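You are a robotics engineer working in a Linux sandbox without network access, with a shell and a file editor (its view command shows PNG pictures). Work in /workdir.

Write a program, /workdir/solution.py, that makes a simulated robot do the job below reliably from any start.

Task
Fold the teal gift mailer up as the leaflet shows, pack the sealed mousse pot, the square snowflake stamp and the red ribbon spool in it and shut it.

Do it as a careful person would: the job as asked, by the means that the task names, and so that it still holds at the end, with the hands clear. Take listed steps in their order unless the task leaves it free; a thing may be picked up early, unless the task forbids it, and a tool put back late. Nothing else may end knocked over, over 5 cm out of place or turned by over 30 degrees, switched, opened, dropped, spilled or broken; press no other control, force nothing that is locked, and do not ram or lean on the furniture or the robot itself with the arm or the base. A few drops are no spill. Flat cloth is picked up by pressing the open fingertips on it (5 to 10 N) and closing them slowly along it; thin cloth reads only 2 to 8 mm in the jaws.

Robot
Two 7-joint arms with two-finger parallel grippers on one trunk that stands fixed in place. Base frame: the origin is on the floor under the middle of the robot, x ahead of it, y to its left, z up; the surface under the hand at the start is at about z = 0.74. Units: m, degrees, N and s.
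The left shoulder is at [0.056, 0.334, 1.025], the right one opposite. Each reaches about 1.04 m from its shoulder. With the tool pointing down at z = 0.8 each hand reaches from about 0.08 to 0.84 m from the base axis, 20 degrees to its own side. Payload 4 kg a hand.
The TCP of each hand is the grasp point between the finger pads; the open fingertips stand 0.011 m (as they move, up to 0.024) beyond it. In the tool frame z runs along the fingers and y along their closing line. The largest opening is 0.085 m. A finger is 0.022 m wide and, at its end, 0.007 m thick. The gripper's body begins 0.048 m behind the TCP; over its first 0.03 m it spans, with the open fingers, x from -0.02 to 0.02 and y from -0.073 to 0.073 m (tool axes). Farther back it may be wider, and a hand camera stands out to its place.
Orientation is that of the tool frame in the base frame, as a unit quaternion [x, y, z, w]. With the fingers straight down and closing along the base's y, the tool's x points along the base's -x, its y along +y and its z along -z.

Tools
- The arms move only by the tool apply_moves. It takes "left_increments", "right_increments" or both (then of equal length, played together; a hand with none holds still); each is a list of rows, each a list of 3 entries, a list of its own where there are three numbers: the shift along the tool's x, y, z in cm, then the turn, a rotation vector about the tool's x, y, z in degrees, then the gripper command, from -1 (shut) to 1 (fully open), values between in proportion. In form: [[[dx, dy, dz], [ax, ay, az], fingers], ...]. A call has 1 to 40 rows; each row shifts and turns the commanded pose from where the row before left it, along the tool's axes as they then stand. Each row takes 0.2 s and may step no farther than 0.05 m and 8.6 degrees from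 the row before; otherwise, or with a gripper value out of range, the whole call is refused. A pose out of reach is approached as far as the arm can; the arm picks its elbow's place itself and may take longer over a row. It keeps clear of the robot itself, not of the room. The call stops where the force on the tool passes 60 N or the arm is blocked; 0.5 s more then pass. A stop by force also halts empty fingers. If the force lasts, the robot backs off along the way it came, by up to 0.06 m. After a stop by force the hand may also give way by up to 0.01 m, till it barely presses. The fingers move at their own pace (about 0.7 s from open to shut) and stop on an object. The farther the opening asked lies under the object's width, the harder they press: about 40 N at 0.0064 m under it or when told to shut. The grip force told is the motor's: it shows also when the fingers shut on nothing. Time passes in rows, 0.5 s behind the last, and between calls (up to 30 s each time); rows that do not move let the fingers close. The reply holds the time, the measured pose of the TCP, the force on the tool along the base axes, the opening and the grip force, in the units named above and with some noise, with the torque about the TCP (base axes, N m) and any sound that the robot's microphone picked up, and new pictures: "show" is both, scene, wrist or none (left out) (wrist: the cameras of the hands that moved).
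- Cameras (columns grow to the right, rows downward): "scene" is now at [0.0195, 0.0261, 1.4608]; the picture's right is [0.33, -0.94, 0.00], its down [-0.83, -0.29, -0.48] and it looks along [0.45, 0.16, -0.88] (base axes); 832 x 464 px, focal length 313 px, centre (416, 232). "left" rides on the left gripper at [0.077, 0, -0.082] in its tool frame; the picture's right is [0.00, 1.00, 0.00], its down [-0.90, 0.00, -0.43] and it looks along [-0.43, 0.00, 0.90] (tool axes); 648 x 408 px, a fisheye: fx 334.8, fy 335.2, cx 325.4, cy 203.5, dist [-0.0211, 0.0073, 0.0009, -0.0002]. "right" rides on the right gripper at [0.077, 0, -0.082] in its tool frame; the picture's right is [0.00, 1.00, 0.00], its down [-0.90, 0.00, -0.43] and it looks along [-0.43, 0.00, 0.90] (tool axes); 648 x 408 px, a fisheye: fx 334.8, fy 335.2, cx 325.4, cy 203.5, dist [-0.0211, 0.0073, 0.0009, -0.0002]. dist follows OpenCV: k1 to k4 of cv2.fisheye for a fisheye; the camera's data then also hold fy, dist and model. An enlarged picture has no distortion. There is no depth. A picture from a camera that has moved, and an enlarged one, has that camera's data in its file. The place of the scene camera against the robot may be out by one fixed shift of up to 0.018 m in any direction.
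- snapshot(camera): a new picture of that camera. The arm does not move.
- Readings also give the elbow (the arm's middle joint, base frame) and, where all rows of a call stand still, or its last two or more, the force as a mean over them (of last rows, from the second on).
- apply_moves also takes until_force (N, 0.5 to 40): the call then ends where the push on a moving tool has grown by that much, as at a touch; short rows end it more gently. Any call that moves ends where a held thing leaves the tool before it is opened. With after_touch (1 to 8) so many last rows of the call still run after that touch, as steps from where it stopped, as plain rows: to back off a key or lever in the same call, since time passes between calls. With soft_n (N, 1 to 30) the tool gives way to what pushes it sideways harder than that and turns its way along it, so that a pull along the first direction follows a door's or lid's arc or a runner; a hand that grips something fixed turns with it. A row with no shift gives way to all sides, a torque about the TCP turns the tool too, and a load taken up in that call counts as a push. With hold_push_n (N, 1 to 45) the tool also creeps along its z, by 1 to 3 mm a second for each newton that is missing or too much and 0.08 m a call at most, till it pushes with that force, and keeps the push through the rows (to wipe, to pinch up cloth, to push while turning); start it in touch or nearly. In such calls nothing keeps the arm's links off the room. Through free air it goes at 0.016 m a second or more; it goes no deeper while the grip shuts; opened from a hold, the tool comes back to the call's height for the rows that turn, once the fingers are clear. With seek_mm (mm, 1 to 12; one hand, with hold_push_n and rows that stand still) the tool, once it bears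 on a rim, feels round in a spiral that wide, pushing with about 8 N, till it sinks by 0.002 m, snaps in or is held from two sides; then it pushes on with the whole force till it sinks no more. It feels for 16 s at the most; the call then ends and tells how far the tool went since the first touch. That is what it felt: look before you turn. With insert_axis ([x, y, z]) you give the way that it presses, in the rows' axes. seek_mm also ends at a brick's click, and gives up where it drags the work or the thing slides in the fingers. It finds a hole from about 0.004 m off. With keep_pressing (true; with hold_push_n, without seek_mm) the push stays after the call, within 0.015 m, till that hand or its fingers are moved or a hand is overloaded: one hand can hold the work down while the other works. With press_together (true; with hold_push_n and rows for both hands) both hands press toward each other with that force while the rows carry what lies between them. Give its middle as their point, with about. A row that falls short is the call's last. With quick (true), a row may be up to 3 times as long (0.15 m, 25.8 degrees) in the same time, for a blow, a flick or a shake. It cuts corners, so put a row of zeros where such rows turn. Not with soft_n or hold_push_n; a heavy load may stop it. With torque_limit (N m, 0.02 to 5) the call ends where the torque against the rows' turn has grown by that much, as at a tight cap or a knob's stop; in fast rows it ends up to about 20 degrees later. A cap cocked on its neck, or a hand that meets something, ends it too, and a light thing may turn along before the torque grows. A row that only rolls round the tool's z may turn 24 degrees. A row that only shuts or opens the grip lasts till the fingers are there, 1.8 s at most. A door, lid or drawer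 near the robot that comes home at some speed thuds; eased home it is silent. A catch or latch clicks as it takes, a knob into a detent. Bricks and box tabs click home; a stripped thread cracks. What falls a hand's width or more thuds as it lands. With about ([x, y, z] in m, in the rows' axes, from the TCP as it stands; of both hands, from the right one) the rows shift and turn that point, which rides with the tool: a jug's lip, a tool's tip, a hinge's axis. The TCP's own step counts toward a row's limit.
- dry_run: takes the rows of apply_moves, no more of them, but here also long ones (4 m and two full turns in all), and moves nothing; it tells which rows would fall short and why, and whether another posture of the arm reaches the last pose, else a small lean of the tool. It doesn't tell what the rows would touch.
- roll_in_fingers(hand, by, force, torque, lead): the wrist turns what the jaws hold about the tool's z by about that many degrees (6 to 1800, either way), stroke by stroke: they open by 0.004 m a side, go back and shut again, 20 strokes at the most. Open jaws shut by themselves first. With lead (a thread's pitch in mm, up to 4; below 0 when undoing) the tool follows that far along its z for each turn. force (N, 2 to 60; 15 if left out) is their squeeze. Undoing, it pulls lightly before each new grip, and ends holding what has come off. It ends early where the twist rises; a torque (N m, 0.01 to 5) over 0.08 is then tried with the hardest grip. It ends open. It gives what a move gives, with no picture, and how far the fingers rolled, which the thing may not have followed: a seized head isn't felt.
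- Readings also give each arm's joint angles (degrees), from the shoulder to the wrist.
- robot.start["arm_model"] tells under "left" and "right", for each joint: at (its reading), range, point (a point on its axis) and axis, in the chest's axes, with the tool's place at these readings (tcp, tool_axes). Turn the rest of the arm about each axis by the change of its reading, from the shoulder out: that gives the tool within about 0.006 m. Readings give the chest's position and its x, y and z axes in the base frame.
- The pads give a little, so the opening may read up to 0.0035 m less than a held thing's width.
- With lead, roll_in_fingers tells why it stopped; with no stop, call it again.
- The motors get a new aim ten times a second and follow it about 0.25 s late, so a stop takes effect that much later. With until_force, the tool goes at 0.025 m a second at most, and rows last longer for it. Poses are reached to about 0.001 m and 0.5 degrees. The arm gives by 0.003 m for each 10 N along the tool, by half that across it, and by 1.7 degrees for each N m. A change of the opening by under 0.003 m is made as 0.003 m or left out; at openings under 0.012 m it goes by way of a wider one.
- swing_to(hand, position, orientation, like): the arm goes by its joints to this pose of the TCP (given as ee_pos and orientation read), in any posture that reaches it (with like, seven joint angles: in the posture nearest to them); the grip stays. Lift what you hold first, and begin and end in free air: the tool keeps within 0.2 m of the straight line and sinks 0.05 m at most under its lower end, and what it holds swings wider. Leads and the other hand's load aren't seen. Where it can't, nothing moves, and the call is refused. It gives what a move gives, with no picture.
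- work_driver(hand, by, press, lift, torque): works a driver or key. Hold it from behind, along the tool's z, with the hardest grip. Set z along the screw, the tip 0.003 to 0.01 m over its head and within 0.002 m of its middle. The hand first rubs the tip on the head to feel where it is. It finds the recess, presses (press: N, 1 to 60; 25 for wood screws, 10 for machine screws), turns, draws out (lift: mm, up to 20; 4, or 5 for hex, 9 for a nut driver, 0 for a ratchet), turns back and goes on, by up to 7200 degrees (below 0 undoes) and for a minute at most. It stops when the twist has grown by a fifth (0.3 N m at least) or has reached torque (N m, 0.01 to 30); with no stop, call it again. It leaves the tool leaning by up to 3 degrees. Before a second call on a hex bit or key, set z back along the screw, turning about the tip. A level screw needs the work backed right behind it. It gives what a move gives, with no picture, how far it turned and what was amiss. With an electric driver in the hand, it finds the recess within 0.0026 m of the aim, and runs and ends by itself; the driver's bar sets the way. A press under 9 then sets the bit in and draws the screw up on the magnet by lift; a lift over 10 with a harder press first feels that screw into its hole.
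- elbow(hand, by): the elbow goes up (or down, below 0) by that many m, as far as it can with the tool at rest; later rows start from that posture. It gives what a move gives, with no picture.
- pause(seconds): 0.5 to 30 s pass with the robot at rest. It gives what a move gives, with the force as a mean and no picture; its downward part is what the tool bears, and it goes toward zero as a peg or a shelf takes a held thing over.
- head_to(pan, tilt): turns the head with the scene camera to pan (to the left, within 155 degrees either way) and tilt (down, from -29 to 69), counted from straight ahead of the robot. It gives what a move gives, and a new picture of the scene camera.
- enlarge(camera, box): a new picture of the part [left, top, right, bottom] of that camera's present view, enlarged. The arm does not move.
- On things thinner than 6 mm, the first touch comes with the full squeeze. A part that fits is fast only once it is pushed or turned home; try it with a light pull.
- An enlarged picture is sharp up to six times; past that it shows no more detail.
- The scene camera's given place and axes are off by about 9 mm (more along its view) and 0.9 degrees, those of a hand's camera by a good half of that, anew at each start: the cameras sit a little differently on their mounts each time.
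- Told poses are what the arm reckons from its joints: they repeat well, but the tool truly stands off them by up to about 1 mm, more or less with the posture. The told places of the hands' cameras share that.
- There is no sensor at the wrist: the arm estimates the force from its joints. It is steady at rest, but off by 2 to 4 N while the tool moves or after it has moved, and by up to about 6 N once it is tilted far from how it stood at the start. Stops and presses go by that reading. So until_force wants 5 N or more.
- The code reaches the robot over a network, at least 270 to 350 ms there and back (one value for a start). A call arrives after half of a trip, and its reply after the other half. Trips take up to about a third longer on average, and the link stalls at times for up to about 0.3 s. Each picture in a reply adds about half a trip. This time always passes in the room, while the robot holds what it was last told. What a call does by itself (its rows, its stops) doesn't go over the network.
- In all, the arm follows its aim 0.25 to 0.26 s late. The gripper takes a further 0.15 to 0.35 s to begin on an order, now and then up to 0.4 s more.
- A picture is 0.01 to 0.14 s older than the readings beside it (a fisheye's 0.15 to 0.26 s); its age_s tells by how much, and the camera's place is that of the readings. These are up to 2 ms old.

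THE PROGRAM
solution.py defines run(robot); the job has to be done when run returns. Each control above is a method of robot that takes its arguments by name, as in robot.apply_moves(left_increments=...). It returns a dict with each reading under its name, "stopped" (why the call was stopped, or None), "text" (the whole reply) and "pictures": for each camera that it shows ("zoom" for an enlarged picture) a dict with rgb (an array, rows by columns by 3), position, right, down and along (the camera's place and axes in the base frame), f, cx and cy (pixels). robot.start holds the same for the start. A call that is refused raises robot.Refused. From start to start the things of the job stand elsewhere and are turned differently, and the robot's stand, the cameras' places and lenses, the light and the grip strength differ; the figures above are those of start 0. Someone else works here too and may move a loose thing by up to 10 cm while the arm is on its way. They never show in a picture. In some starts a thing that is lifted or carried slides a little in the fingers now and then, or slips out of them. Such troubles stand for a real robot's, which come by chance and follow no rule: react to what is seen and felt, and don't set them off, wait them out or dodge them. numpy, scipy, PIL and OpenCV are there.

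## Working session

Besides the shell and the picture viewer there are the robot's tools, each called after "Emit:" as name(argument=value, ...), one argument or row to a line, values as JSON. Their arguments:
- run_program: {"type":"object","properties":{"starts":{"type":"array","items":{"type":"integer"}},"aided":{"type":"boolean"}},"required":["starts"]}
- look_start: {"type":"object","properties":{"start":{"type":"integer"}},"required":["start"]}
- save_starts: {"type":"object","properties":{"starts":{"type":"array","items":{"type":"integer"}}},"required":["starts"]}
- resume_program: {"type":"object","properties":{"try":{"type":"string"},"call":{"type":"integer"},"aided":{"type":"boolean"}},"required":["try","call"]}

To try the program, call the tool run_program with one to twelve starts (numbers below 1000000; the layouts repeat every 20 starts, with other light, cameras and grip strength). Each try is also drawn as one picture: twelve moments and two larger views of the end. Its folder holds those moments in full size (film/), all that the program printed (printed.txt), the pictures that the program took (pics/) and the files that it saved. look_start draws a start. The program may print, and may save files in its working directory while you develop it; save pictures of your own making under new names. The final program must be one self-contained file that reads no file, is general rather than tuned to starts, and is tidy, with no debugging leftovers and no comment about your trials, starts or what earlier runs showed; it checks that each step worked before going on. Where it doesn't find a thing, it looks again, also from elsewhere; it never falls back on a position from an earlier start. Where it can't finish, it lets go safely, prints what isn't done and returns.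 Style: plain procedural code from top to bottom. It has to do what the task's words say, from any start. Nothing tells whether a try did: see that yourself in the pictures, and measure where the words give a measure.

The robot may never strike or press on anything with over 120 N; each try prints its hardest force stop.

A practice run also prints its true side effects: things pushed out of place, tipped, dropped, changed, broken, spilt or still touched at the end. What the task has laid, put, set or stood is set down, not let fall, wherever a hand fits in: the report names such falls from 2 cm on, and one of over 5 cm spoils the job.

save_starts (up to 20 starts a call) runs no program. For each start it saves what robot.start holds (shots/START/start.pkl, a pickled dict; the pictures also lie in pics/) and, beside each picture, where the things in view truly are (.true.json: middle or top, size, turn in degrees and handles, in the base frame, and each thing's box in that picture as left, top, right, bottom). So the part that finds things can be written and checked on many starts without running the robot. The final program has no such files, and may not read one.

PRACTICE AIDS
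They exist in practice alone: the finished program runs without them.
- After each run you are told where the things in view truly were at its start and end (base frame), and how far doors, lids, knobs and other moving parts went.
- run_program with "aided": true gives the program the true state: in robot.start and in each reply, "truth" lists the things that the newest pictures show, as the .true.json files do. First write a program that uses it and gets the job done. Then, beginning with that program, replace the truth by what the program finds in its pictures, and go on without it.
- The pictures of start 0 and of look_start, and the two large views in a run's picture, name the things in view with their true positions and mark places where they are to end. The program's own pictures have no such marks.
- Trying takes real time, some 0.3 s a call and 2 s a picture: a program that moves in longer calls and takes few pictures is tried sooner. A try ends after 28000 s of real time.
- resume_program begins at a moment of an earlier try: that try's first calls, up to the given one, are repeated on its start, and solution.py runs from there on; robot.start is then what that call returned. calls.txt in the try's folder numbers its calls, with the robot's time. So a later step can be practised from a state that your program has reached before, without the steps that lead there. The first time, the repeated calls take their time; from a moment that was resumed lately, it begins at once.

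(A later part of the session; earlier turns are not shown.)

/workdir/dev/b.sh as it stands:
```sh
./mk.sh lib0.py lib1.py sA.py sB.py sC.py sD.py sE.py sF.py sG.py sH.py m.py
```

Emit:
resume_program(
  try="044_start11",
  call=45,
  aided=true,
)

```text
start 11: the program ran to its end; ended at 123 s after 24 calls; force stops 0; side effects: none; picture: runs/047_start11/film.png
truly, at the start (base frame, m): teal gift mailer middle [0.501, 0.08, 0.741], turned -137.0 degrees; sealed mousse pot middle [0.426, -0.239, 0.752], turned -80.0 degrees; teal gift mailer inside top [0.504, 0.077, 0.743], turned -137.0 degrees; square snowflake stamp middle [0.538, -0.203, 0.752], turned -69.0 degrees; red ribbon spool middle [0.67, -0.24, 0.751], turned -97.0 degrees; teal gift mailer back wall middle [0.56, 0.017, 0.741], turned to -0.0 degrees (shut 90.0, open 0.0); teal gift mailer left outer wall middle [0.591, 0.164, 0.741], turned to -0.0 degrees (shut 90.0, open 0.0); teal gift mailer front wall middle [0.443, 0.142, 0.741], turned to 0.0 degrees (shut 90.0, open 0.0); teal gift mailer left back ear middle [0.642, 0.097, 0.741], turned to 0.0 degrees (shut 90.0, open 0.0); teal gift mailer left wall top middle [0.614, 0.186, 0.741], turned to 0.0 degrees (shut 90.0, open 0.0); teal gift mailer left front ear middle [0.527, 0.22, 0.741], turned to -0.0 degrees (shut 90.0, open 0.0); teal gift mailer left inner wall middle [0.637, 0.207, 0.741], turned to 0.0 degrees (shut 90.0, open 0.0); teal gift mailer right outer wall middle [0.412, -0.004, 0.741], turned to -0.0 degrees (shut 90.0, open 0.0); teal gift mailer lid middle [0.617, -0.044, 0.741], turned to -0.0 degrees (shut 90.0, open 0.0); teal gift mailer right back ear middle [0.475, -0.06, 0.741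], turned to 0.0 degrees (shut 90.0, open 0.0); teal gift mailer left lid wing middle [0.693, 0.026, 0.741], turned to 0.0 degrees (shut 90.0, open 0.0)
truly, at the end (base frame, m): teal gift mailer middle [0.511, 0.129, 0.742], turned -90.0 degrees; sealed mousse pot middle [0.426, -0.239, 0.752], turned -80.0 degrees; teal gift mailer inside top [0.515, 0.129, 0.743], turned -90.0 degrees; square snowflake stamp middle [0.538, -0.203, 0.752], turned -69.0 degrees; red ribbon spool middle [0.67, -0.24, 0.751], turned -97.0 degrees; teal gift mailer back wall middle [0.597, 0.128, 0.742], turned to 0.0 degrees (shut 90.0, open 0.0); teal gift mailer left back ear middle [0.596, 0.243, 0.742], turned to 0.1 degrees (shut 90.0, open 0.0); teal gift mailer left outer wall middle [0.512, 0.251, 0.742], turned to 0.0 degrees (shut 90.0, open 0.0); teal gift mailer front wall middle [0.427, 0.129, 0.75], turned to 16.7 degrees (shut 90.0, open 0.0); teal gift mailer left wall top middle [0.512, 0.284, 0.742], turned to 0.5 degrees (shut 90.0, open 0.0); teal gift mailer lid middle [0.681, 0.128, 0.742], turned to -0.0 degrees (shut 90.0, open 0.0); teal gift mailer right front ear middle [0.428, 0.014, 0.749], turned to 0.0 degrees (shut 90.0, open 0.0); teal gift mailer left lid wing middle [0.682, 0.231, 0.742], turned to 0.1 degrees (shut 90.0, open 0.0); teal gift mailer left front ear middle [0.429, 0.244, 0.749], turned to 0.1 degrees (shut 90.0, open 0.0); teal gift mailer left inner wall middle [0.512, 0.315, 0.742], turned to 0.0 degrees (shut 90.0, open 0.0); teal gift mailer right back ear middle [0.595, 0.014, 0.742], turned to 0.0 degrees (shut 90.0, open 0.0)
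truly, parts that move: teal gift mailer back wall turns from 90 (shut) to 0 (open) degrees: -0 at the start, -0 to -0 on the way, 0 at the end; teal gift mailer left outer wall turns from 90 (shut) to 0 (open) degrees: -0 at the start, -0 to -0 on the way, 0 at the end; teal gift mailer front wall turns from 90 (shut) to 0 (open) degrees: 0 at the start, 0 to 41.8 on the way, 16.7 at the end; teal gift mailer left back ear turns from 90 (shut) to 0 (open) degrees: 0 at the start, 0 to 0.1 on the way, 0.1 at the end; teal gift mailer left wall top turns from 90 (shut) to 0 (open) degrees: 0 at the start, 0 to 0.5 on the way, 0.5 at the end; teal gift mailer left front ear turns from 90 (shut) to 0 (open) degrees: -0 at the start, -0 to 0.1 on the way, 0.1 at the end; teal gift mailer left inner wall turns from 90 (shut) to 0 (open) degrees: 0 at the start, 0 to 0 on the way, 0 at the end; teal gift mailer right outer wall turns from 90 (shut) to 0 (open) degrees: -0 at the start, -0 to -0 on the way, 0 at the end
[49 t89] calibrate  x=510 y=127 yaw=-90 err[-0.5 -0.2 -0.1]  
 50 r[ 25.5 -78.8 14.3] F[ 1 -0 -0] w85.3/0 l[-0.6 10.9 19.7] F[-1 -1 2] w0.0/34 | 
 53 r[ 25.1 -79.6 4.6] F[1 1 3] w85.3/1 l[-0.1 11.2 6.8] F[-7 -9 32] w0.0/34 | 
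 54 r[ 24.1 -71 3.7] F[ 3 -12 6] w85.5/2 l[-0 11.1 6.7] F[-6 1 30] w0.0/34 | 
 55 r[ 24.2 -70.6 9.3] F[ 1 -11 -3] w85.5/1 | F=5
 57 r[ 24.3 -69.7 14.7] F[ -0 -12 -2] w85.5/0 | F=11
 59 r[ 24.2 -67.1 22.3] F[ 2 -12 -1] w85.5/1 | F=19
 61 r[ 24.4 -64.1 29.9] F[ 2 -14 1] w85.5/1 | F=27
 63 r[ 24.4 -55.5 41.6] F[ 3 -14 7] w85.5/1 | F=41
Not done: test
```

```bash
cd /workdir/src; ls -la; wc -l p*.py; cat b.sh
```

```text
total 144
drwxr-xr-x  2 agent agent  4096 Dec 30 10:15 .
drwxr-xr-x 10 agent agent  4096 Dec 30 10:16 ..
-rw-r--r--  1 agent agent   199 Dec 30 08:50 b.sh
-rw-r--r--  1 agent agent  6721 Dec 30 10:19 dbg.py
-rw-r--r--  1 agent agent   269 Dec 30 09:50 ed.py
-rw-r--r--  1 agent agent  6160 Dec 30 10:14 fake.py
-rw-r--r--  1 agent agent  1352 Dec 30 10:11 off.py
-rw-r--r--  1 agent agent  5310 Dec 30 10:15 p0_model.py
-rw-r--r--  1 agent agent  6538 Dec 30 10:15 p1_motion.py
-rw-r--r--  1 agent agent  7070 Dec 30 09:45 p2_vision.py
-rw-r--r--  1 agent agent  6713 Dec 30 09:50 p3_see.py
-rw-r--r--  1 agent agent  4563 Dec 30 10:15 p4_look.py
-rw-r--r--  1 agent agent 14234 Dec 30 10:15 p5_fold.py
-rw-r--r--  1 agent agent  7998 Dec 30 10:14 p6_pack.py
-rw-r--r--  1 agent agent  2737 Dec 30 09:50 p7_run.py
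-rw-r--r--  1 agent agent  1719 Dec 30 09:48 reach.py
-rw-r--r--  1 agent agent  1660 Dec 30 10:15 rs.py
-rw-r--r--  1 agent agent   738 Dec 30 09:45 t_app.py
-rw-r--r--  1 agent agent  1102 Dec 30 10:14 t_el.py
-rw-r--r--  1 agent agent   883 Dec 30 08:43 t_flat.py
-rw-r--r--  1 agent agent  1272 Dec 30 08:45 t_items.py
-rw-r--r--  1 agent agent   629 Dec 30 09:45 t_look.py
-rw-r--r--  1 agent agent  1104 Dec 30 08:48 t_map.py
-rw-r--r--  1 agent agent  1403 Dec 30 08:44 t_outline.py
-rw-r--r--  1 agent agent  1221 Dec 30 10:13 t_sw.py
  147 p0_model.py
  169 p1_motion.py
  146 p2_vision.py
  133 p3_see.py
  107 p4_look.py
  280 p5_fold.py
  181 p6_pack.py
   80 p7_run.py
 1243 total
# sh b.sh [extra files]  -> dev build ; sh b.sh final -> clean build
cd /workdir/src
if [ "$1" = final ]; then cat p[0-7]_*.py > ../solution.py; else cat p[0-7]_*.py dbg.py "$@" > ../solution.py; fi
```

```bash
cd /workdir/src; cat p0_model.py p1_motion.py
```

```text
"""Fold the teal gift mailer, pack the pot, the stamp and the spool in it, and shut it.

Lengths are in mm and angles in degrees. The mailer's frame has its origin on the table under
the middle of the base, x to the right, y toward the lid and z up. A side is +1 (right) or -1
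(left), for a hand as well as for a part of the mailer.
"""
import re
from collections import namedtuple
from contextlib import suppress

import cv2
import numpy as np
from scipy.ndimage import map_coordinates
from scipy.spatial.transform import Rotation

TABLE = 740.0
SIDES = (1, -1)
SIDE = {1: "right", -1: "left"}


class Unfinished(Exception):
    """A step that could not be done."""


class Interrupted(Exception):
    """A motion that was broken off; the step is tried anew after a fresh look."""


# ---------------------------------------------------------------- geometry

def sin(a):
    return np.sin(np.radians(a))


def cos(a):
    return np.cos(np.radians(a))


def vec(*values):
    return np.array(values, float)


def rx(a):
    return np.array([[1, 0, 0], [0, cos(a), -sin(a)], [0, sin(a), cos(a)]])


def ry(a):
    return np.array([[cos(a), 0, sin(a)], [0, 1, 0], [-sin(a), 0, cos(a)]])


def rz(a):
    return np.array([[cos(a), -sin(a), 0], [sin(a), cos(a), 0], [0, 0, 1]])


def wrapped(angle, period=360):
    return (angle + period / 2) % period - period / 2


def mirrored(points, sx=1, sy=1):
    return [(x * sx, y * sy) for x, y in points]


def symmetric(right_half):
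    return right_half + mirrored(right_half[::-1], -1)


# ---------------------------------------------------------------- the mailer

CARD = 2.5
EAR = [(90, 59.6), (139, 59.6), (142.4, 63.6), (142.4, 96.3), (118, 110.3), (90, 112.5)]
OUTER = [(93.2, -57.6), (151.2, -57.6), (151.2, 57.6), (93.2, 57.6)]
TOP = [(151.2, -53.4), (158, -53.4), (158, 53.4), (151.2, 53.4)]
INNER = [(158, 53.4), (214.4, 50.5), (214.4, 40), (215.7, 39), (215.7, 20), (214.4, 19)]
WING = [(82, 117), (88, 118), (99.5, 124), (112.3, 135.5), (121.6, 148.4), (128.4, 160.5),
        (130.4, 170), (130.4, 199.8), (82, 217.4)]
FRONT = [(90.5, -56.5), (90.5, -114.6), (11.7, -114.6), (10, -108.8), (5.8, -104.7), (0.1, -103.4)]
TUCK = [(76.8, 224), (76.8, 253), (75.3, 261.3), (70.9, 268.5), (63.5, 273.4), (55, 275)]

# panel: (parent, x and y of its crease, outline), all as in the flat blank
PANELS = {
    "base": (None, (0, 0), symmetric([(93.2, -56.5), (93.2, 56.5)])),
    "front": ("base", (0, -56.5), symmetric(FRONT)),
    "back": ("base", (0, 56.5), symmetric([(90.5, 56.5), (90.5, 114.6)])),
    "lid": ("back", (0, 114.6), symmetric([(82.2, 114.6), (82.2, 224)])),
    "tuck": ("lid", (0, 224), symmetric(TUCK)),
}
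for _s, _name in SIDE.items():
    PANELS.update({
        f"{_name} front ear": ("front", (90 * _s, 0), mirrored(EAR, _s, -1)),
        f"{_name} back ear": ("back", (90 * _s, 0), mirrored(EAR, _s)),
        f"{_name} outer": ("base", (93.2 * _s, 0), mirrored(OUTER, _s)),
        f"{_name} top": (f"{_name} outer", (151.2 * _s, 0), mirrored(TOP, _s)),
        f"{_name} inner": (f"{_name} top", (158 * _s, 0),
                           mirrored(INNER + mirrored(INNER[::-1], 1, -1), _s)),
        f"{_name} wing": ("lid", (82 * _s, 0), mirrored(WING, _s)),
    })
FOLDS = [name for name in PANELS if name != "base"]
PLACE = ["x", "y", "yaw"]

# The mailer as last seen: its place in the base frame and the angle of each crease.
box = dict.fromkeys(PLACE + FOLDS, 0.0)


def panel_frames(state):
    """For each panel, the turn and shift that take it from the flat blank to where it is."""
    frames = {"base": (np.eye(3), np.zeros(3))}
    for name in FOLDS:
        parent, (x, y), _ = PANELS[name]
        turn = ry(-np.sign(x) * state[name]) if x else rx(np.sign(y) * state[name])
        crease = vec(x, y, CARD / 2)
        above, shift = frames[parent]
        frames[name] = (above @ turn, above @ (crease - turn @ crease) + shift)
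    return frames


def to_base(points, state=box):
    return np.asarray(points, float) @ rz(state["yaw"]).T + vec(state["x"], state["y"], TABLE)


def to_box(points):
    return (np.asarray(points, float) - vec(box["x"], box["y"], TABLE)) @ rz(box["yaw"])


def off_place(goal, shift, turn):
    return (np.hypot(goal["x"] - box["x"], goal["y"] - box["y"]) > shift
            or abs(wrapped(goal["yaw"] - box["yaw"])) > turn)


def rim(outline, gap):
    """Points along an outline, with the outward normal at each."""
    corners = np.array(outline, float)
    ahead = np.roll(corners, -1, axis=0)
    sense = np.sign(np.sum(corners[:, 0] * ahead[:, 1] - corners[:, 1] * ahead[:, 0]))
    points, normals = [], []
    for a, b in zip(corners, ahead):
        length = np.linalg.norm(b - a)
        count = int(np.ceil(length / gap))
        points += [a + (b - a) * (i + 0.5) / count for i in range(count)]
        normals += [sense * vec(b[1] - a[1], a[0] - b[0]) / length] * count
    return np.pad(points, ((0, 0), (0, 1))), np.pad(normals, ((0, 0), (0, 1)))


RIMS = {name: rim(panel[2], 4) for name, panel in PANELS.items()}

# The cut edges that face up while the mailer stands open.
UPPER_EDGES = {name: points[normals[:, 1] * np.sign(points[:, 1]) > 0.5] + (0, 0, CARD / 2)
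               for name, (points, normals) in RIMS.items() if name.endswith(("front", "ear", "wing"))}


# ---------------------------------------------------------------- moving the hands

OPEN = 85.3
SHOULDER = {1: vec(56, -334), -1: vec(56, 334)}
WRIST = 330    # from the finger tips back to the wrist joint
DOWN = np.diag([-1.0, 1.0, -1.0])
ALONG = rz(90) @ DOWN                     # fingers down, closing along x, camera at the front
ACROSS = {1: DOWN, -1: rz(180) @ DOWN}    # fingers down, closing along y, camera on the inner side
TIP_PROFILE = [(4, 0), (6.5, 2.5), (13, 7)]    # half thickness of the shut fingers, and how far up
TIP = np.array([(x, sign * y, -up) for x in (-11, 11) for sign in SIDES for y, up in TIP_PROFILE])

# The middle of the finger tips and the tool's axes, in the mailer's frame, and the opening.
Pose = namedtuple("Pose", "tip axes gap")

robot = None
readings = {}
aims = {}    # for each hand, the place and axes of the TCP as last commanded, in the base frame
gaps = {}    # and its opening
sounds = []


def call(tool, **arguments):
    reply = getattr(robot, tool)(**arguments)
    readings.update(reply)
    sounds.extend(re.findall(r"\w+", " ".join(re.findall("heard:(.*)", reply["text"]))))
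    return reply


def reading(side, name):
    return np.asarray(readings[f"{SIDE[side]}_{name}"], float)


def measured(side):
    return reading(side, "ee_pos") * 1000, Rotation.from_quat(reading(side, "orientation")).as_matrix()


def beyond_tcp(gap):
    """The finger tips swing forward as they close."""
    return np.sqrt(57.5 ** 2 - (37 - (OPEN - gap) / 2) ** 2) - 33


def tcp_of(pose):
    axes = rz(box["yaw"]) @ pose.axes
    return to_base(pose.tip) - axes[:, 2] * beyond_tcp(pose.gap), axes


def present(side):
    place, axes = aims[side]
    return Pose(to_box(place + axes[:, 2] * beyond_tcp(gaps[side])), rz(-box["yaw"]) @ axes, gaps[side])


def moved(pose, x=0, y=0, z=0):
    return pose._replace(tip=pose.tip + (x, y, z))


def inward(side, angle):
    """Fingers down, the camera turned from the front toward the inner side, which draws the elbow in."""
    return rz(-side * angle) @ ALONG


def backed(pose, distance):
    return pose._replace(tip=pose.tip - pose.axes[:, 2] * distance)


def opened(pose, gap):
    return pose._replace(gap=min(gap, OPEN))


def turned(pose, turn, about):
    return Pose(about + turn @ (pose.tip - about), turn @ pose.axes, pose.gap)


def carried(pose, state):
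    """Where a pose goes if it rides along while the mailer moves to the place in state."""
    return Pose(to_box(to_base(pose.tip, state)), rz(state["yaw"] - box["yaw"]) @ pose.axes, pose.gap)


def touching(point, normal, axes):
    """The shut fingers, resting on the face through this point."""
    return Pose(vec(*point) + vec(*normal) * (-TIP @ axes.T @ normal).max(), axes, 0)


def behind(panel, x, y, axes, angles):
    """The shut fingers against the outside of a panel, with some creases at the given angles."""
    turn, shift = panel_frames({**box, **angles})[panel]
    return touching(turn @ (x, y, 0) + shift, -turn[:, 2], axes)


def difference(a, b):
    return b[0] - a[0], Rotation.from_matrix(a[1].T @ b[1]).as_rotvec(degrees=True)


def subdivided(stations, step, turn):
    """Evenly spaced poses of the hands from their aims through the stations."""
    path, last = [], aims
    for station in stations:
        changes = {side: difference(last[side], station[side]) for side in station}
        count = max(1, *(int(np.ceil(max(np.linalg.norm(shift) / step, np.linalg.norm(spin) / turn)))
                         for shift, spin in changes.values()))
        for share in np.arange(1, count + 1) / count:
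            path.append({side: (last[side][0] + shift * share, last[side][1]
                                @ Rotation.from_rotvec(spin * share, degrees=True).as_matrix())
                         for side, (shift, spin) in changes.items()})
        last = station
    return path


def rows_for(side, path):
    rows, last = [], aims[side]
    for station in path:
        shift, spin = difference(last, station[side])
        rows.append([(shift @ last[1] / 10).tolist(), spin.tolist(), gaps[side] / OPEN * 2 - 1])
        last = station[side]
    return rows


def astray(side):
    shift, spin = difference(measured(side), aims[side])
    give = np.linalg.norm(reading(side, "force")) / 1.1
    return np.linalg.norm(shift) > 4 + give or np.linalg.norm(spin) > 6


def move(ways, step=40, turn=8, holding=False, **options):
    """Take each hand through its poses, with the opening of its last one.

    step and turn are the most that a hand does in one row. With holding, losing what the
    fingers hold breaks the motion off.
    """
    ways = {side: [way] if isinstance(way, Pose) else way for side, way in ways.items()}
    gaps.update({side: float(np.clip(way[-1].gap, 0, OPEN)) for side, way in ways.items()})
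    stations = [{side: tcp_of(way[min(i, len(way) - 1)]) for side, way in ways.items()}
                for i in range(max(map(len, ways.values())))]
    setbacks = 0
    while stations:
        if 1 in ways and reading(1, "elbow")[1] < -0.37:    # a wall may stand close on the right
            call("elbow", hand="right", by=0.1)
        path = subdivided(stations, step, turn)
        part, stations = path[:40], path[40:]
        rows = {f"{SIDE[side]}_increments": rows_for(side, part) for side in ways}
        stopped = call("apply_moves", **rows, **options)["stopped"]
        aims.update(part[-1])
        short = [side for side in ways if stopped or astray(side)]
        aims.update({side: measured(side) for side in short})
        if stopped and (holding or "left the tool" not in stopped):
            raise Interrupted(stopped)
        if short:
            setbacks += 1
            row = re.search(r"row (\d+)", stopped or "")
            stations = path[min(int(row[1]), len(part)) - 1 if row else len(part) - 1:]
        if setbacks > 3:
            raise Interrupted("a hand does not get to its place")


def wait(seconds):
    call("pause", seconds=seconds)


def withdraw():
    """Let go, and take each hand back along its fingers and then up."""
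    aims.update({side: measured(side) for side in SIDES})
    low = [side for side in SIDES if present(side).tip[2] < 260]
    loose = {side: opened(present(side), gaps[side] + 20) for side in low}
    clear = {side: backed(pose, 70) for side, pose in loose.items()}
    for ways in (loose, clear, {side: moved(pose, z=60) for side, pose in clear.items()}):
        if ways:
            with suppress(Interrupted):
                move(ways, step=20)
```

```bash
cd /workdir/src; cat p5_fold.py
```

```text
# ---------------------------------------------------------------- placing the mailer

def work_place():
    """Where the blank can be turned between the items and the clutter, its front wall toward the robot."""
    edge, clutter = room["edge"], room["clutter"]
    beside = clutter[(clutter[:, 0] < edge + 450) & (clutter[:, 1] > box["y"] + 120), 1]
    right = max((place[1] for place, _ in items.values()), default=-150)
    y = min(max(right + 290, 130), beside.min(initial=900) - 295)
    return {"x": edge + np.clip(450 - edge, 145, 165), "y": np.clip(y, 90, 210), "yaw": -90}


def drag_blank(goal):
    """One stroke toward the goal, with open fingers pressed on a side flap."""
    middle = vec(0, 80, 0)
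    turn = np.clip(1.08 * wrapped(goal["yaw"] - box["yaw"]), -85, 85)
    states = []
    for shift, spin in ((0, 0), (0.5, 0), (1, 0), *((1, share) for share in np.linspace(0.2, 1, 5))):
        yaw = box["yaw"] + turn * spin
        x, y, _ = to_base(middle) + shift * (to_base(middle, goal) - to_base(middle)) - rz(yaw) @ middle
        states.append({"x": x, "y": y, "yaw": yaw})

    def strain(choice):
        side, flap = choice
        spots = np.array([to_base((122 * flap, 0, 0), state)[:2] for state in states])
        return np.max(np.abs(np.linalg.norm(spots - SHOULDER[side], axis=1) - 480)
                      + 0.7 * np.maximum(0, side * (spots[:, 1] - goal["y"]))
                      + 10 * np.maximum(0, room["edge"] + 50 - spots[:, 0]))

    side, flap = min(((side, flap) for side in SIDES for flap in SIDES), key=strain)
    roll = wrapped(box["yaw"] + turn / 2 + side * 110, 180) - side * 110 - turn / 2

    def above(x, y, z, spin):
        return Pose(to_box((x, y, TABLE + z)), rz(spin - box["yaw"]) @ DOWN, OPEN)

    press = Pose(vec(122 * flap, 0, -5), rz(roll - box["yaw"]) @ DOWN, OPEN)
    approach({side: [above(*to_base(press.tip)[:2], 220, roll / 2), moved(press, z=45)],
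              -side: above(goal["x"], goal["y"] + side * 330, 290, side * 20)}, slack=25)
    move({side: moved(press, z=13)})
    move({side: press}, step=4)
    move({side: [carried(press, state) for state in states]}, step=20, turn=5)
    end = present(side)
    move({side: moved(end, z=30)}, step=10)
    move({side: above(*to_base(end.tip)[:2], 220, (roll + turn) / 2)})
    box.update(states[-1])
    look()


def at_front(side, angle, gap):
    """The fingers astride the front wall while it stands at this angle."""
    upright = Pose(vec(side * 40, -56.5, 28), ry(side * 22) @ ACROSS[side], gap)
    return turned(upright, rx(90 - angle), vec(0, -56.5, CARD / 2))


def shift_box(goal):
    """Slide the mailer to the goal by its front wall."""
    grip = at_front(1, box["front"], 30)
    approach({1: [parked(1), backed(grip, 100), backed(grip, 45)]})
    move({1: grip}, step=15)
    move({1: opened(grip, 0)})
    move({1: carried(opened(grip, 0), goal)}, step=12, turn=3)
    box.update({key: goal[key] for key in PLACE})
    move({1: grip})
    move({1: [backed(grip, 100), parked(1, 30)]})
    look()


# ---------------------------------------------------------------- front and back walls

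def pressing(x, y, axes):
    """The shut fingers resting on the card that lies on the table."""
    return touching((x, y, CARD), (0, 0, 1), axes)


def hooked(crease, outward, length, angle, axes, depth, push):
    """The open hand with one pad against the edge of a wall, which is raised by angle.

    The finger tip reaches past the edge by depth, and is aimed toward the crease by push.
    """
    def radial(a):
        return vec(0, outward * cos(a), sin(a))

    edge = vec(*crease, CARD / 2) + length * radial(angle) + CARD / 2 * radial(angle - 90)
    tilt = np.degrees(np.arctan2(-axes[1, 2] * outward, -axes[2, 2]))
    tip = edge - depth * radial(max(angle, 90 - tilt)) - push * radial(min(angle, 30))
    return Pose(tip - axes[:, 1] * np.sign(axes[1, 1] * outward) * OPEN / 2, axes, OPEN)


def raise_front(effort):
    """Lift the flat front wall by friction on its edge, take it anew from below and fold it over."""
    def hook(angle, push, depth, tilt=18):
        axes = ry(np.interp(angle, (55, 90), (0, 18))) @ rx(tilt) @ ACROSS[1]
        return hooked((np.interp(angle, (55, 90), (25, 55)), -56.5), -1, 58.7, angle, axes, depth, push)

    hold, start, push = pressing(0, 10, ry(-27) @ rx(-24) @ ALONG), hook(0, -7, 1.2, 6), 11 + 1.5 * effort
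    approach({-1: [moved(hold, z=80), moved(hold, z=12)], 1: [moved(start, z=80), moved(start, z=12)]})
    move({-1: moved(hold, z=-17), 1: start}, step=4)
    if box["front"] < 12:
        move({-1: moved(hold, y=-7, z=-17), 1: hook(0, push, 1.2, 6)}, step=3)
        move({1: [hook(angle, push, 1.2, 6) for angle in range(4, 50, 4)]}, step=4)
        move({-1: moved(hold, y=-2, z=-17), 1: [hook(48, -8, 0, 6), hook(30, -8, 0)]}, step=10)
    move({1: hook(14, -8, 12)}, step=10)
    move({1: [hook(angle, np.interp(angle, (30, 60), (6, 3)), 12) for angle in (14, 20, 25, 30, 35, 40)]}, step=6)
    move({1: [hook(angle, np.interp(angle, (30, 60), (6, 3)), 12) for angle in (*range(50, 140, 10), 141)]}, step=10)
    wait(5 + 3 * effort)
    move({1: [hook(angle, 0, 12) for angle in range(125, 60, -15)]}, step=15)
    move({1: moved(hook(65, 0, 12), 20, -10, 70), -1: moved(hold, z=90)})
    look({"front": 82})


def raise_back(effort):
    """The same for the back wall, which is taken by the far edge of the lid's left wing."""
    def hook(angle, push, depth, tilt=18):
        axes = (ry(-np.interp(angle, (55, 80), (0, 12))) @ rz(np.interp(angle, (55, 80), (20, 0)))
                @ rx(-tilt) @ ACROSS[-1])
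        return hooked((-107, 56.5), 1, 151.7, angle, axes, depth, push)

    hold, start, push = pressing(10, 10, ry(33) @ ALONG), hook(0, -7, 1.2, 6), 5 + 1.5 * effort
    approach({1: [moved(hold, z=90), moved(hold, z=12)], -1: [moved(start, z=90), moved(start, z=12)]})
    move({1: moved(hold, z=-14), -1: start}, step=4)
    if box["back"] < 6:
        move({-1: hook(0, push, 1.2, 6)}, step=3)
        move({-1: [hook(angle, push, 1.2, 6) for angle in (2, 4, 7, *range(10, 45, 5))]}, step=10)
        move({-1: [hook(angle, -10, 0, 18 - 0.3 * angle) for angle in (40, 30, 20, 10)]}, step=20)
    move({-1: hook(6, -10, 14)}, step=20)
    move({-1: [hook(angle, np.interp(angle, (30, 60), (4, 0)), np.interp(angle, (30, 60), (14, 20)))
               for angle in (6, *range(10, 45, 5), 50, 60, 70, 78)]}, step=12)
    wait(2)
    move({-1: [hook(angle, 0, 20) for angle in (70, 60, 50, 40, 32)]}, step=20)
    aside = pressing(138, 0, ry(35) @ inward(1, 25))    # the lid needs the room over the base
    move({1: [moved(hold, z=12), moved(aside, z=12)]}, step=30)
    move({1: moved(aside, z=-12)}, step=4)
    move({-1: [hook(angle, 0, 22) for angle in (*range(40, 150, 10), 147)]}, step=20)
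    wait(8 + 3 * effort)
    move({-1: [hook(angle, 0, 22) for angle in (*range(130, 70, -10), 75)]}, step=25)
    move({-1: moved(hook(75, 0, 22), -90, 0, 20), 1: moved(aside, x=40, z=80)})
    look({"back": 80, "lid": 0, "front": box["front"]})


# ---------------------------------------------------------------- ears

def steadying(side):
    """The way of a shut hand down to the base between the long walls, and its pose on the base."""
    hold = pressing(side * 24, 0, ry(side * 17) @ ALONG)
    return [parked(side), Pose(hold.tip + (0, -15, 90), ry(side * 17) @ rx(5) @ ALONG, 0), moved(hold, z=12)], hold


def fold_ears(side, effort):
    way, hold = steadying(-side)
    ears = {wall: f"{SIDE[side]} {name} ear" for wall, name in ((1, "back"), (-1, "front"))}
    ears = {wall: ear for wall, ear in ears.items() if box[ear] < EAR_IN}
    most = 160 + 6 * effort

    def push(wall, angle):
        lean = np.interp(angle, (60, 130), (45, 35)) if wall > 0 else 20
        axes = (ry(side * lean) @ rx(np.interp(angle, (30, 130), (-8, 14) if wall > 0 else (8, -4)))
                @ inward(side, np.interp(angle, (0, 90), (35, 0))))
        return behind(ears[wall], side * 130, wall * np.interp(angle, (0, 90, 150), (80, 74, 80)), axes,
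                      {ears[wall]: angle})

    for number, wall in enumerate(ears):
        start = push(wall, -20)
        near = moved(start, x=side * 50, z=20)
        if number == 0:
            approach({side: [parked(side), near], -side: way})
        else:
            move({side: [moved(near, y=-near.tip[1]), near]}, step=30)
        move({side: start, -side: moved(hold, z=-8)}, step=8)
        move({side: [push(wall, angle) for angle in (*range(0, most, 15), most)]}, step=12)
        wait(5)
        move({side: [*(push(wall, angle) for angle in range(most - 15, 60, -15)),
                     moved(push(wall, 60), x=side * 25, z=15)]}, step=15)
    move({side: parked(side), -side: way[::-1]})
    look({"back": box["back"] - 4, "front": box["front"] - 4, **dict.fromkeys(ears.values(), 92)})


def stand_walls(effort):
    """Folding the ears leaves the long walls leaning out; push them upright again."""
    def push_back(angle):
        return behind("right wing", 102, 186, ry(25) @ rx(-5) @ ALONG, {"back": angle})

    def push_front(angle):
        return behind("front", 50, -101, ry(20) @ rx(10) @ ALONG, {"front": angle})

    way, hold = steadying(-1)
    back, front = min(box["back"], 72) - 12, min(box["front"], 70) - 15
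    approach({1: [moved(push_back(back), 100, -60), moved(push_back(back), 90), push_back(back)], -1: way})
    move({-1: moved(hold, z=-10)}, step=8)
    move({1: [push_back(angle) for angle in (70, 80, 90, 100 + 5 * effort)]}, step=15)
    move({1: [push_back(85), push_back(70), moved(push_back(70), 90)]}, step=30)
    move({1: [parked(1), moved(push_front(front), 40, -10, 60), push_front(front)]})
    move({1: [push_front(angle) for angle in (70, 80, 90, 98 + 5 * effort)]}, step=8)
    move({1: [push_front(85), push_front(65), moved(push_front(65), 40, -10, 70)]}, step=20)
    move({1: parked(1), -1: way[::-1]})
    look({"back": 80, "front": 80})


# ---------------------------------------------------------------- side walls

latched = dict.fromkeys(SIDES, False)


def under_flap(side, angle):
    """The shut fingers under the end of a side flap that is raised by angle."""
    def radial(a):
        return vec(side * cos(a), 0, sin(a))

    axes = ry(side * 40) @ inward(side, np.interp(angle, (30, 70), (75, 10)))
    contact = vec(side * 93.2, 0, 0) + 122 * radial(angle) - 20 * radial(max(angle, 50))
    pose = backed(touching(contact, radial(-40), axes), -7)
    return backed(pose, max(0, 1.5 - (pose.tip + TIP @ axes.T)[:, 2].min()) / cos(40))


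def rolling(side, outer, roll, lean, reach, gap=None):
    """One finger tip on the inner wall, reach from its crease; without gap, the other on the outer wall."""
    name = SIDE[side]
    turn, shift = panel_frames({**box, f"{name} outer": outer, f"{name} top": roll / 2,
                                f"{name} inner": roll / 2})[f"{name} inner"]
    axes, out, normal = ry(side * lean) @ ALONG, vec(side * cos(lean), 0, -sin(lean)), -turn[:, 2]
    tip = turn @ (side * (158 + reach), -4, 0) + shift
    tip += normal * max((y * out + up * axes[:, 2]) @ normal for y, up in [(0, 0), *TIP_PROFILE])
    if gap is None:
        gap = (94.7 - side * tip[0] + 37.5 * max(0, -sin(lean))) / cos(lean)
    return Pose(tip + out * gap / 2, axes, gap)


def press_tabs(side):
    """Pinch the double wall and press its top with the palm until the tabs click."""
    def astride(z, gap):
        return Pose(vec(side * 89.8, 37, z), rx(48) @ ALONG, gap)

    move({side: opened(present(side), 13.5)})
    move({side: [Pose(vec(side * 89.8, 0, 24), ALONG, 13.5), astride(27, 13.5)]}, step=5, turn=5)
    for z in (27, 21, 15, 12, 9, 6, 3):
        if "click" not in sounds:
            move({side: astride(z, 8.5)}, step=3)
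    move({side: astride(26, 8.5)}, step=5)


def fold_side(side, effort):
    """Raise a side flap over the ears, roll its inner wall into the box and press its tabs home."""
    outer, top, inner = (f"{SIDE[side]} {part}" for part in ("outer", "top", "inner"))
    front, raised, rolled = box["front"], box[outer], box[top] + box[inner]
    grip, hold = at_front(-side, front, 30), at_front(-side, 90, 0)
    flat = raised < 35
    if flat:
        start = moved(under_flap(side, 15), x=side * 22)
    else:
        start = rolling(side, raised - 8, rolled - 12, 35, 40, 57)
    approach({-side: [parked(-side), backed(grip, 110), backed(grip, 50)],
              side: [parked(side), moved(backed(start, 50), z=60), backed(start, 50)]})
    move({-side: grip, side: start}, step=15)
    move({-side: opened(grip, 0)})
    if flat:    # tip the whole mailer, so that the flap leaves the table
        tipped = turned(at_front(-side, front - 5, 0), ry(-side * 4.5), hold.tip)
        move({-side: moved(tipped, z=15 + 3 * effort)}, step=6)
        move({side: under_flap(side, 15)}, step=10)
    move({-side: moved(hold, z=-3)}, step=6)
    if flat:
        move({side: [under_flap(side, angle) for angle in range(20, 80, 10)]}, step=12)
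        move({side: rolling(side, 65, 8, 35, 44, 57)}, step=10)
    move({side: [rolling(side, angle, max(roll, min(rolled, 90)), 35, np.interp(roll, (30, 90), (44, 36)), 57)
                 for angle, roll in ((80, 12), *((91, roll) for roll in range(15, 91, 15)))]}, step=10)
    sounds.clear()
    # From 150 degrees on the inner finger slides upward, which lifts the tabs over the base.
    for roll, lean, reach in ((105, 27, 37), (120, 15, 40), (135, 0, 45), (150, -8, 47), (160, -5, 45),
                              (170, 0, 43), (180, 2, 42)):
        move({side: rolling(side, 90, roll, lean, reach)}, step=3, turn=2)
    if "click" not in sounds:
        press_tabs(side)
    latched[side] = "click" in sounds
    loose = opened(present(side), 30)
    move({side: loose, -side: opened(hold, 30)})
    upright = Pose(vec(side * 89.8, -4, 40), ALONG, 30)
    move({side: [upright, moved(upright, z=60), parked(side, 30)],
          -side: [backed(hold, 70), parked(-side, 30)]}, step=30)
    ears = [f"{SIDE[side]} {wall} ear" for wall in ("front", "back")]
    box.update(dict.fromkeys(ears, 90))
    look({outer: 90, top: 81, inner: 99, "front": 89, "back": 89})
```

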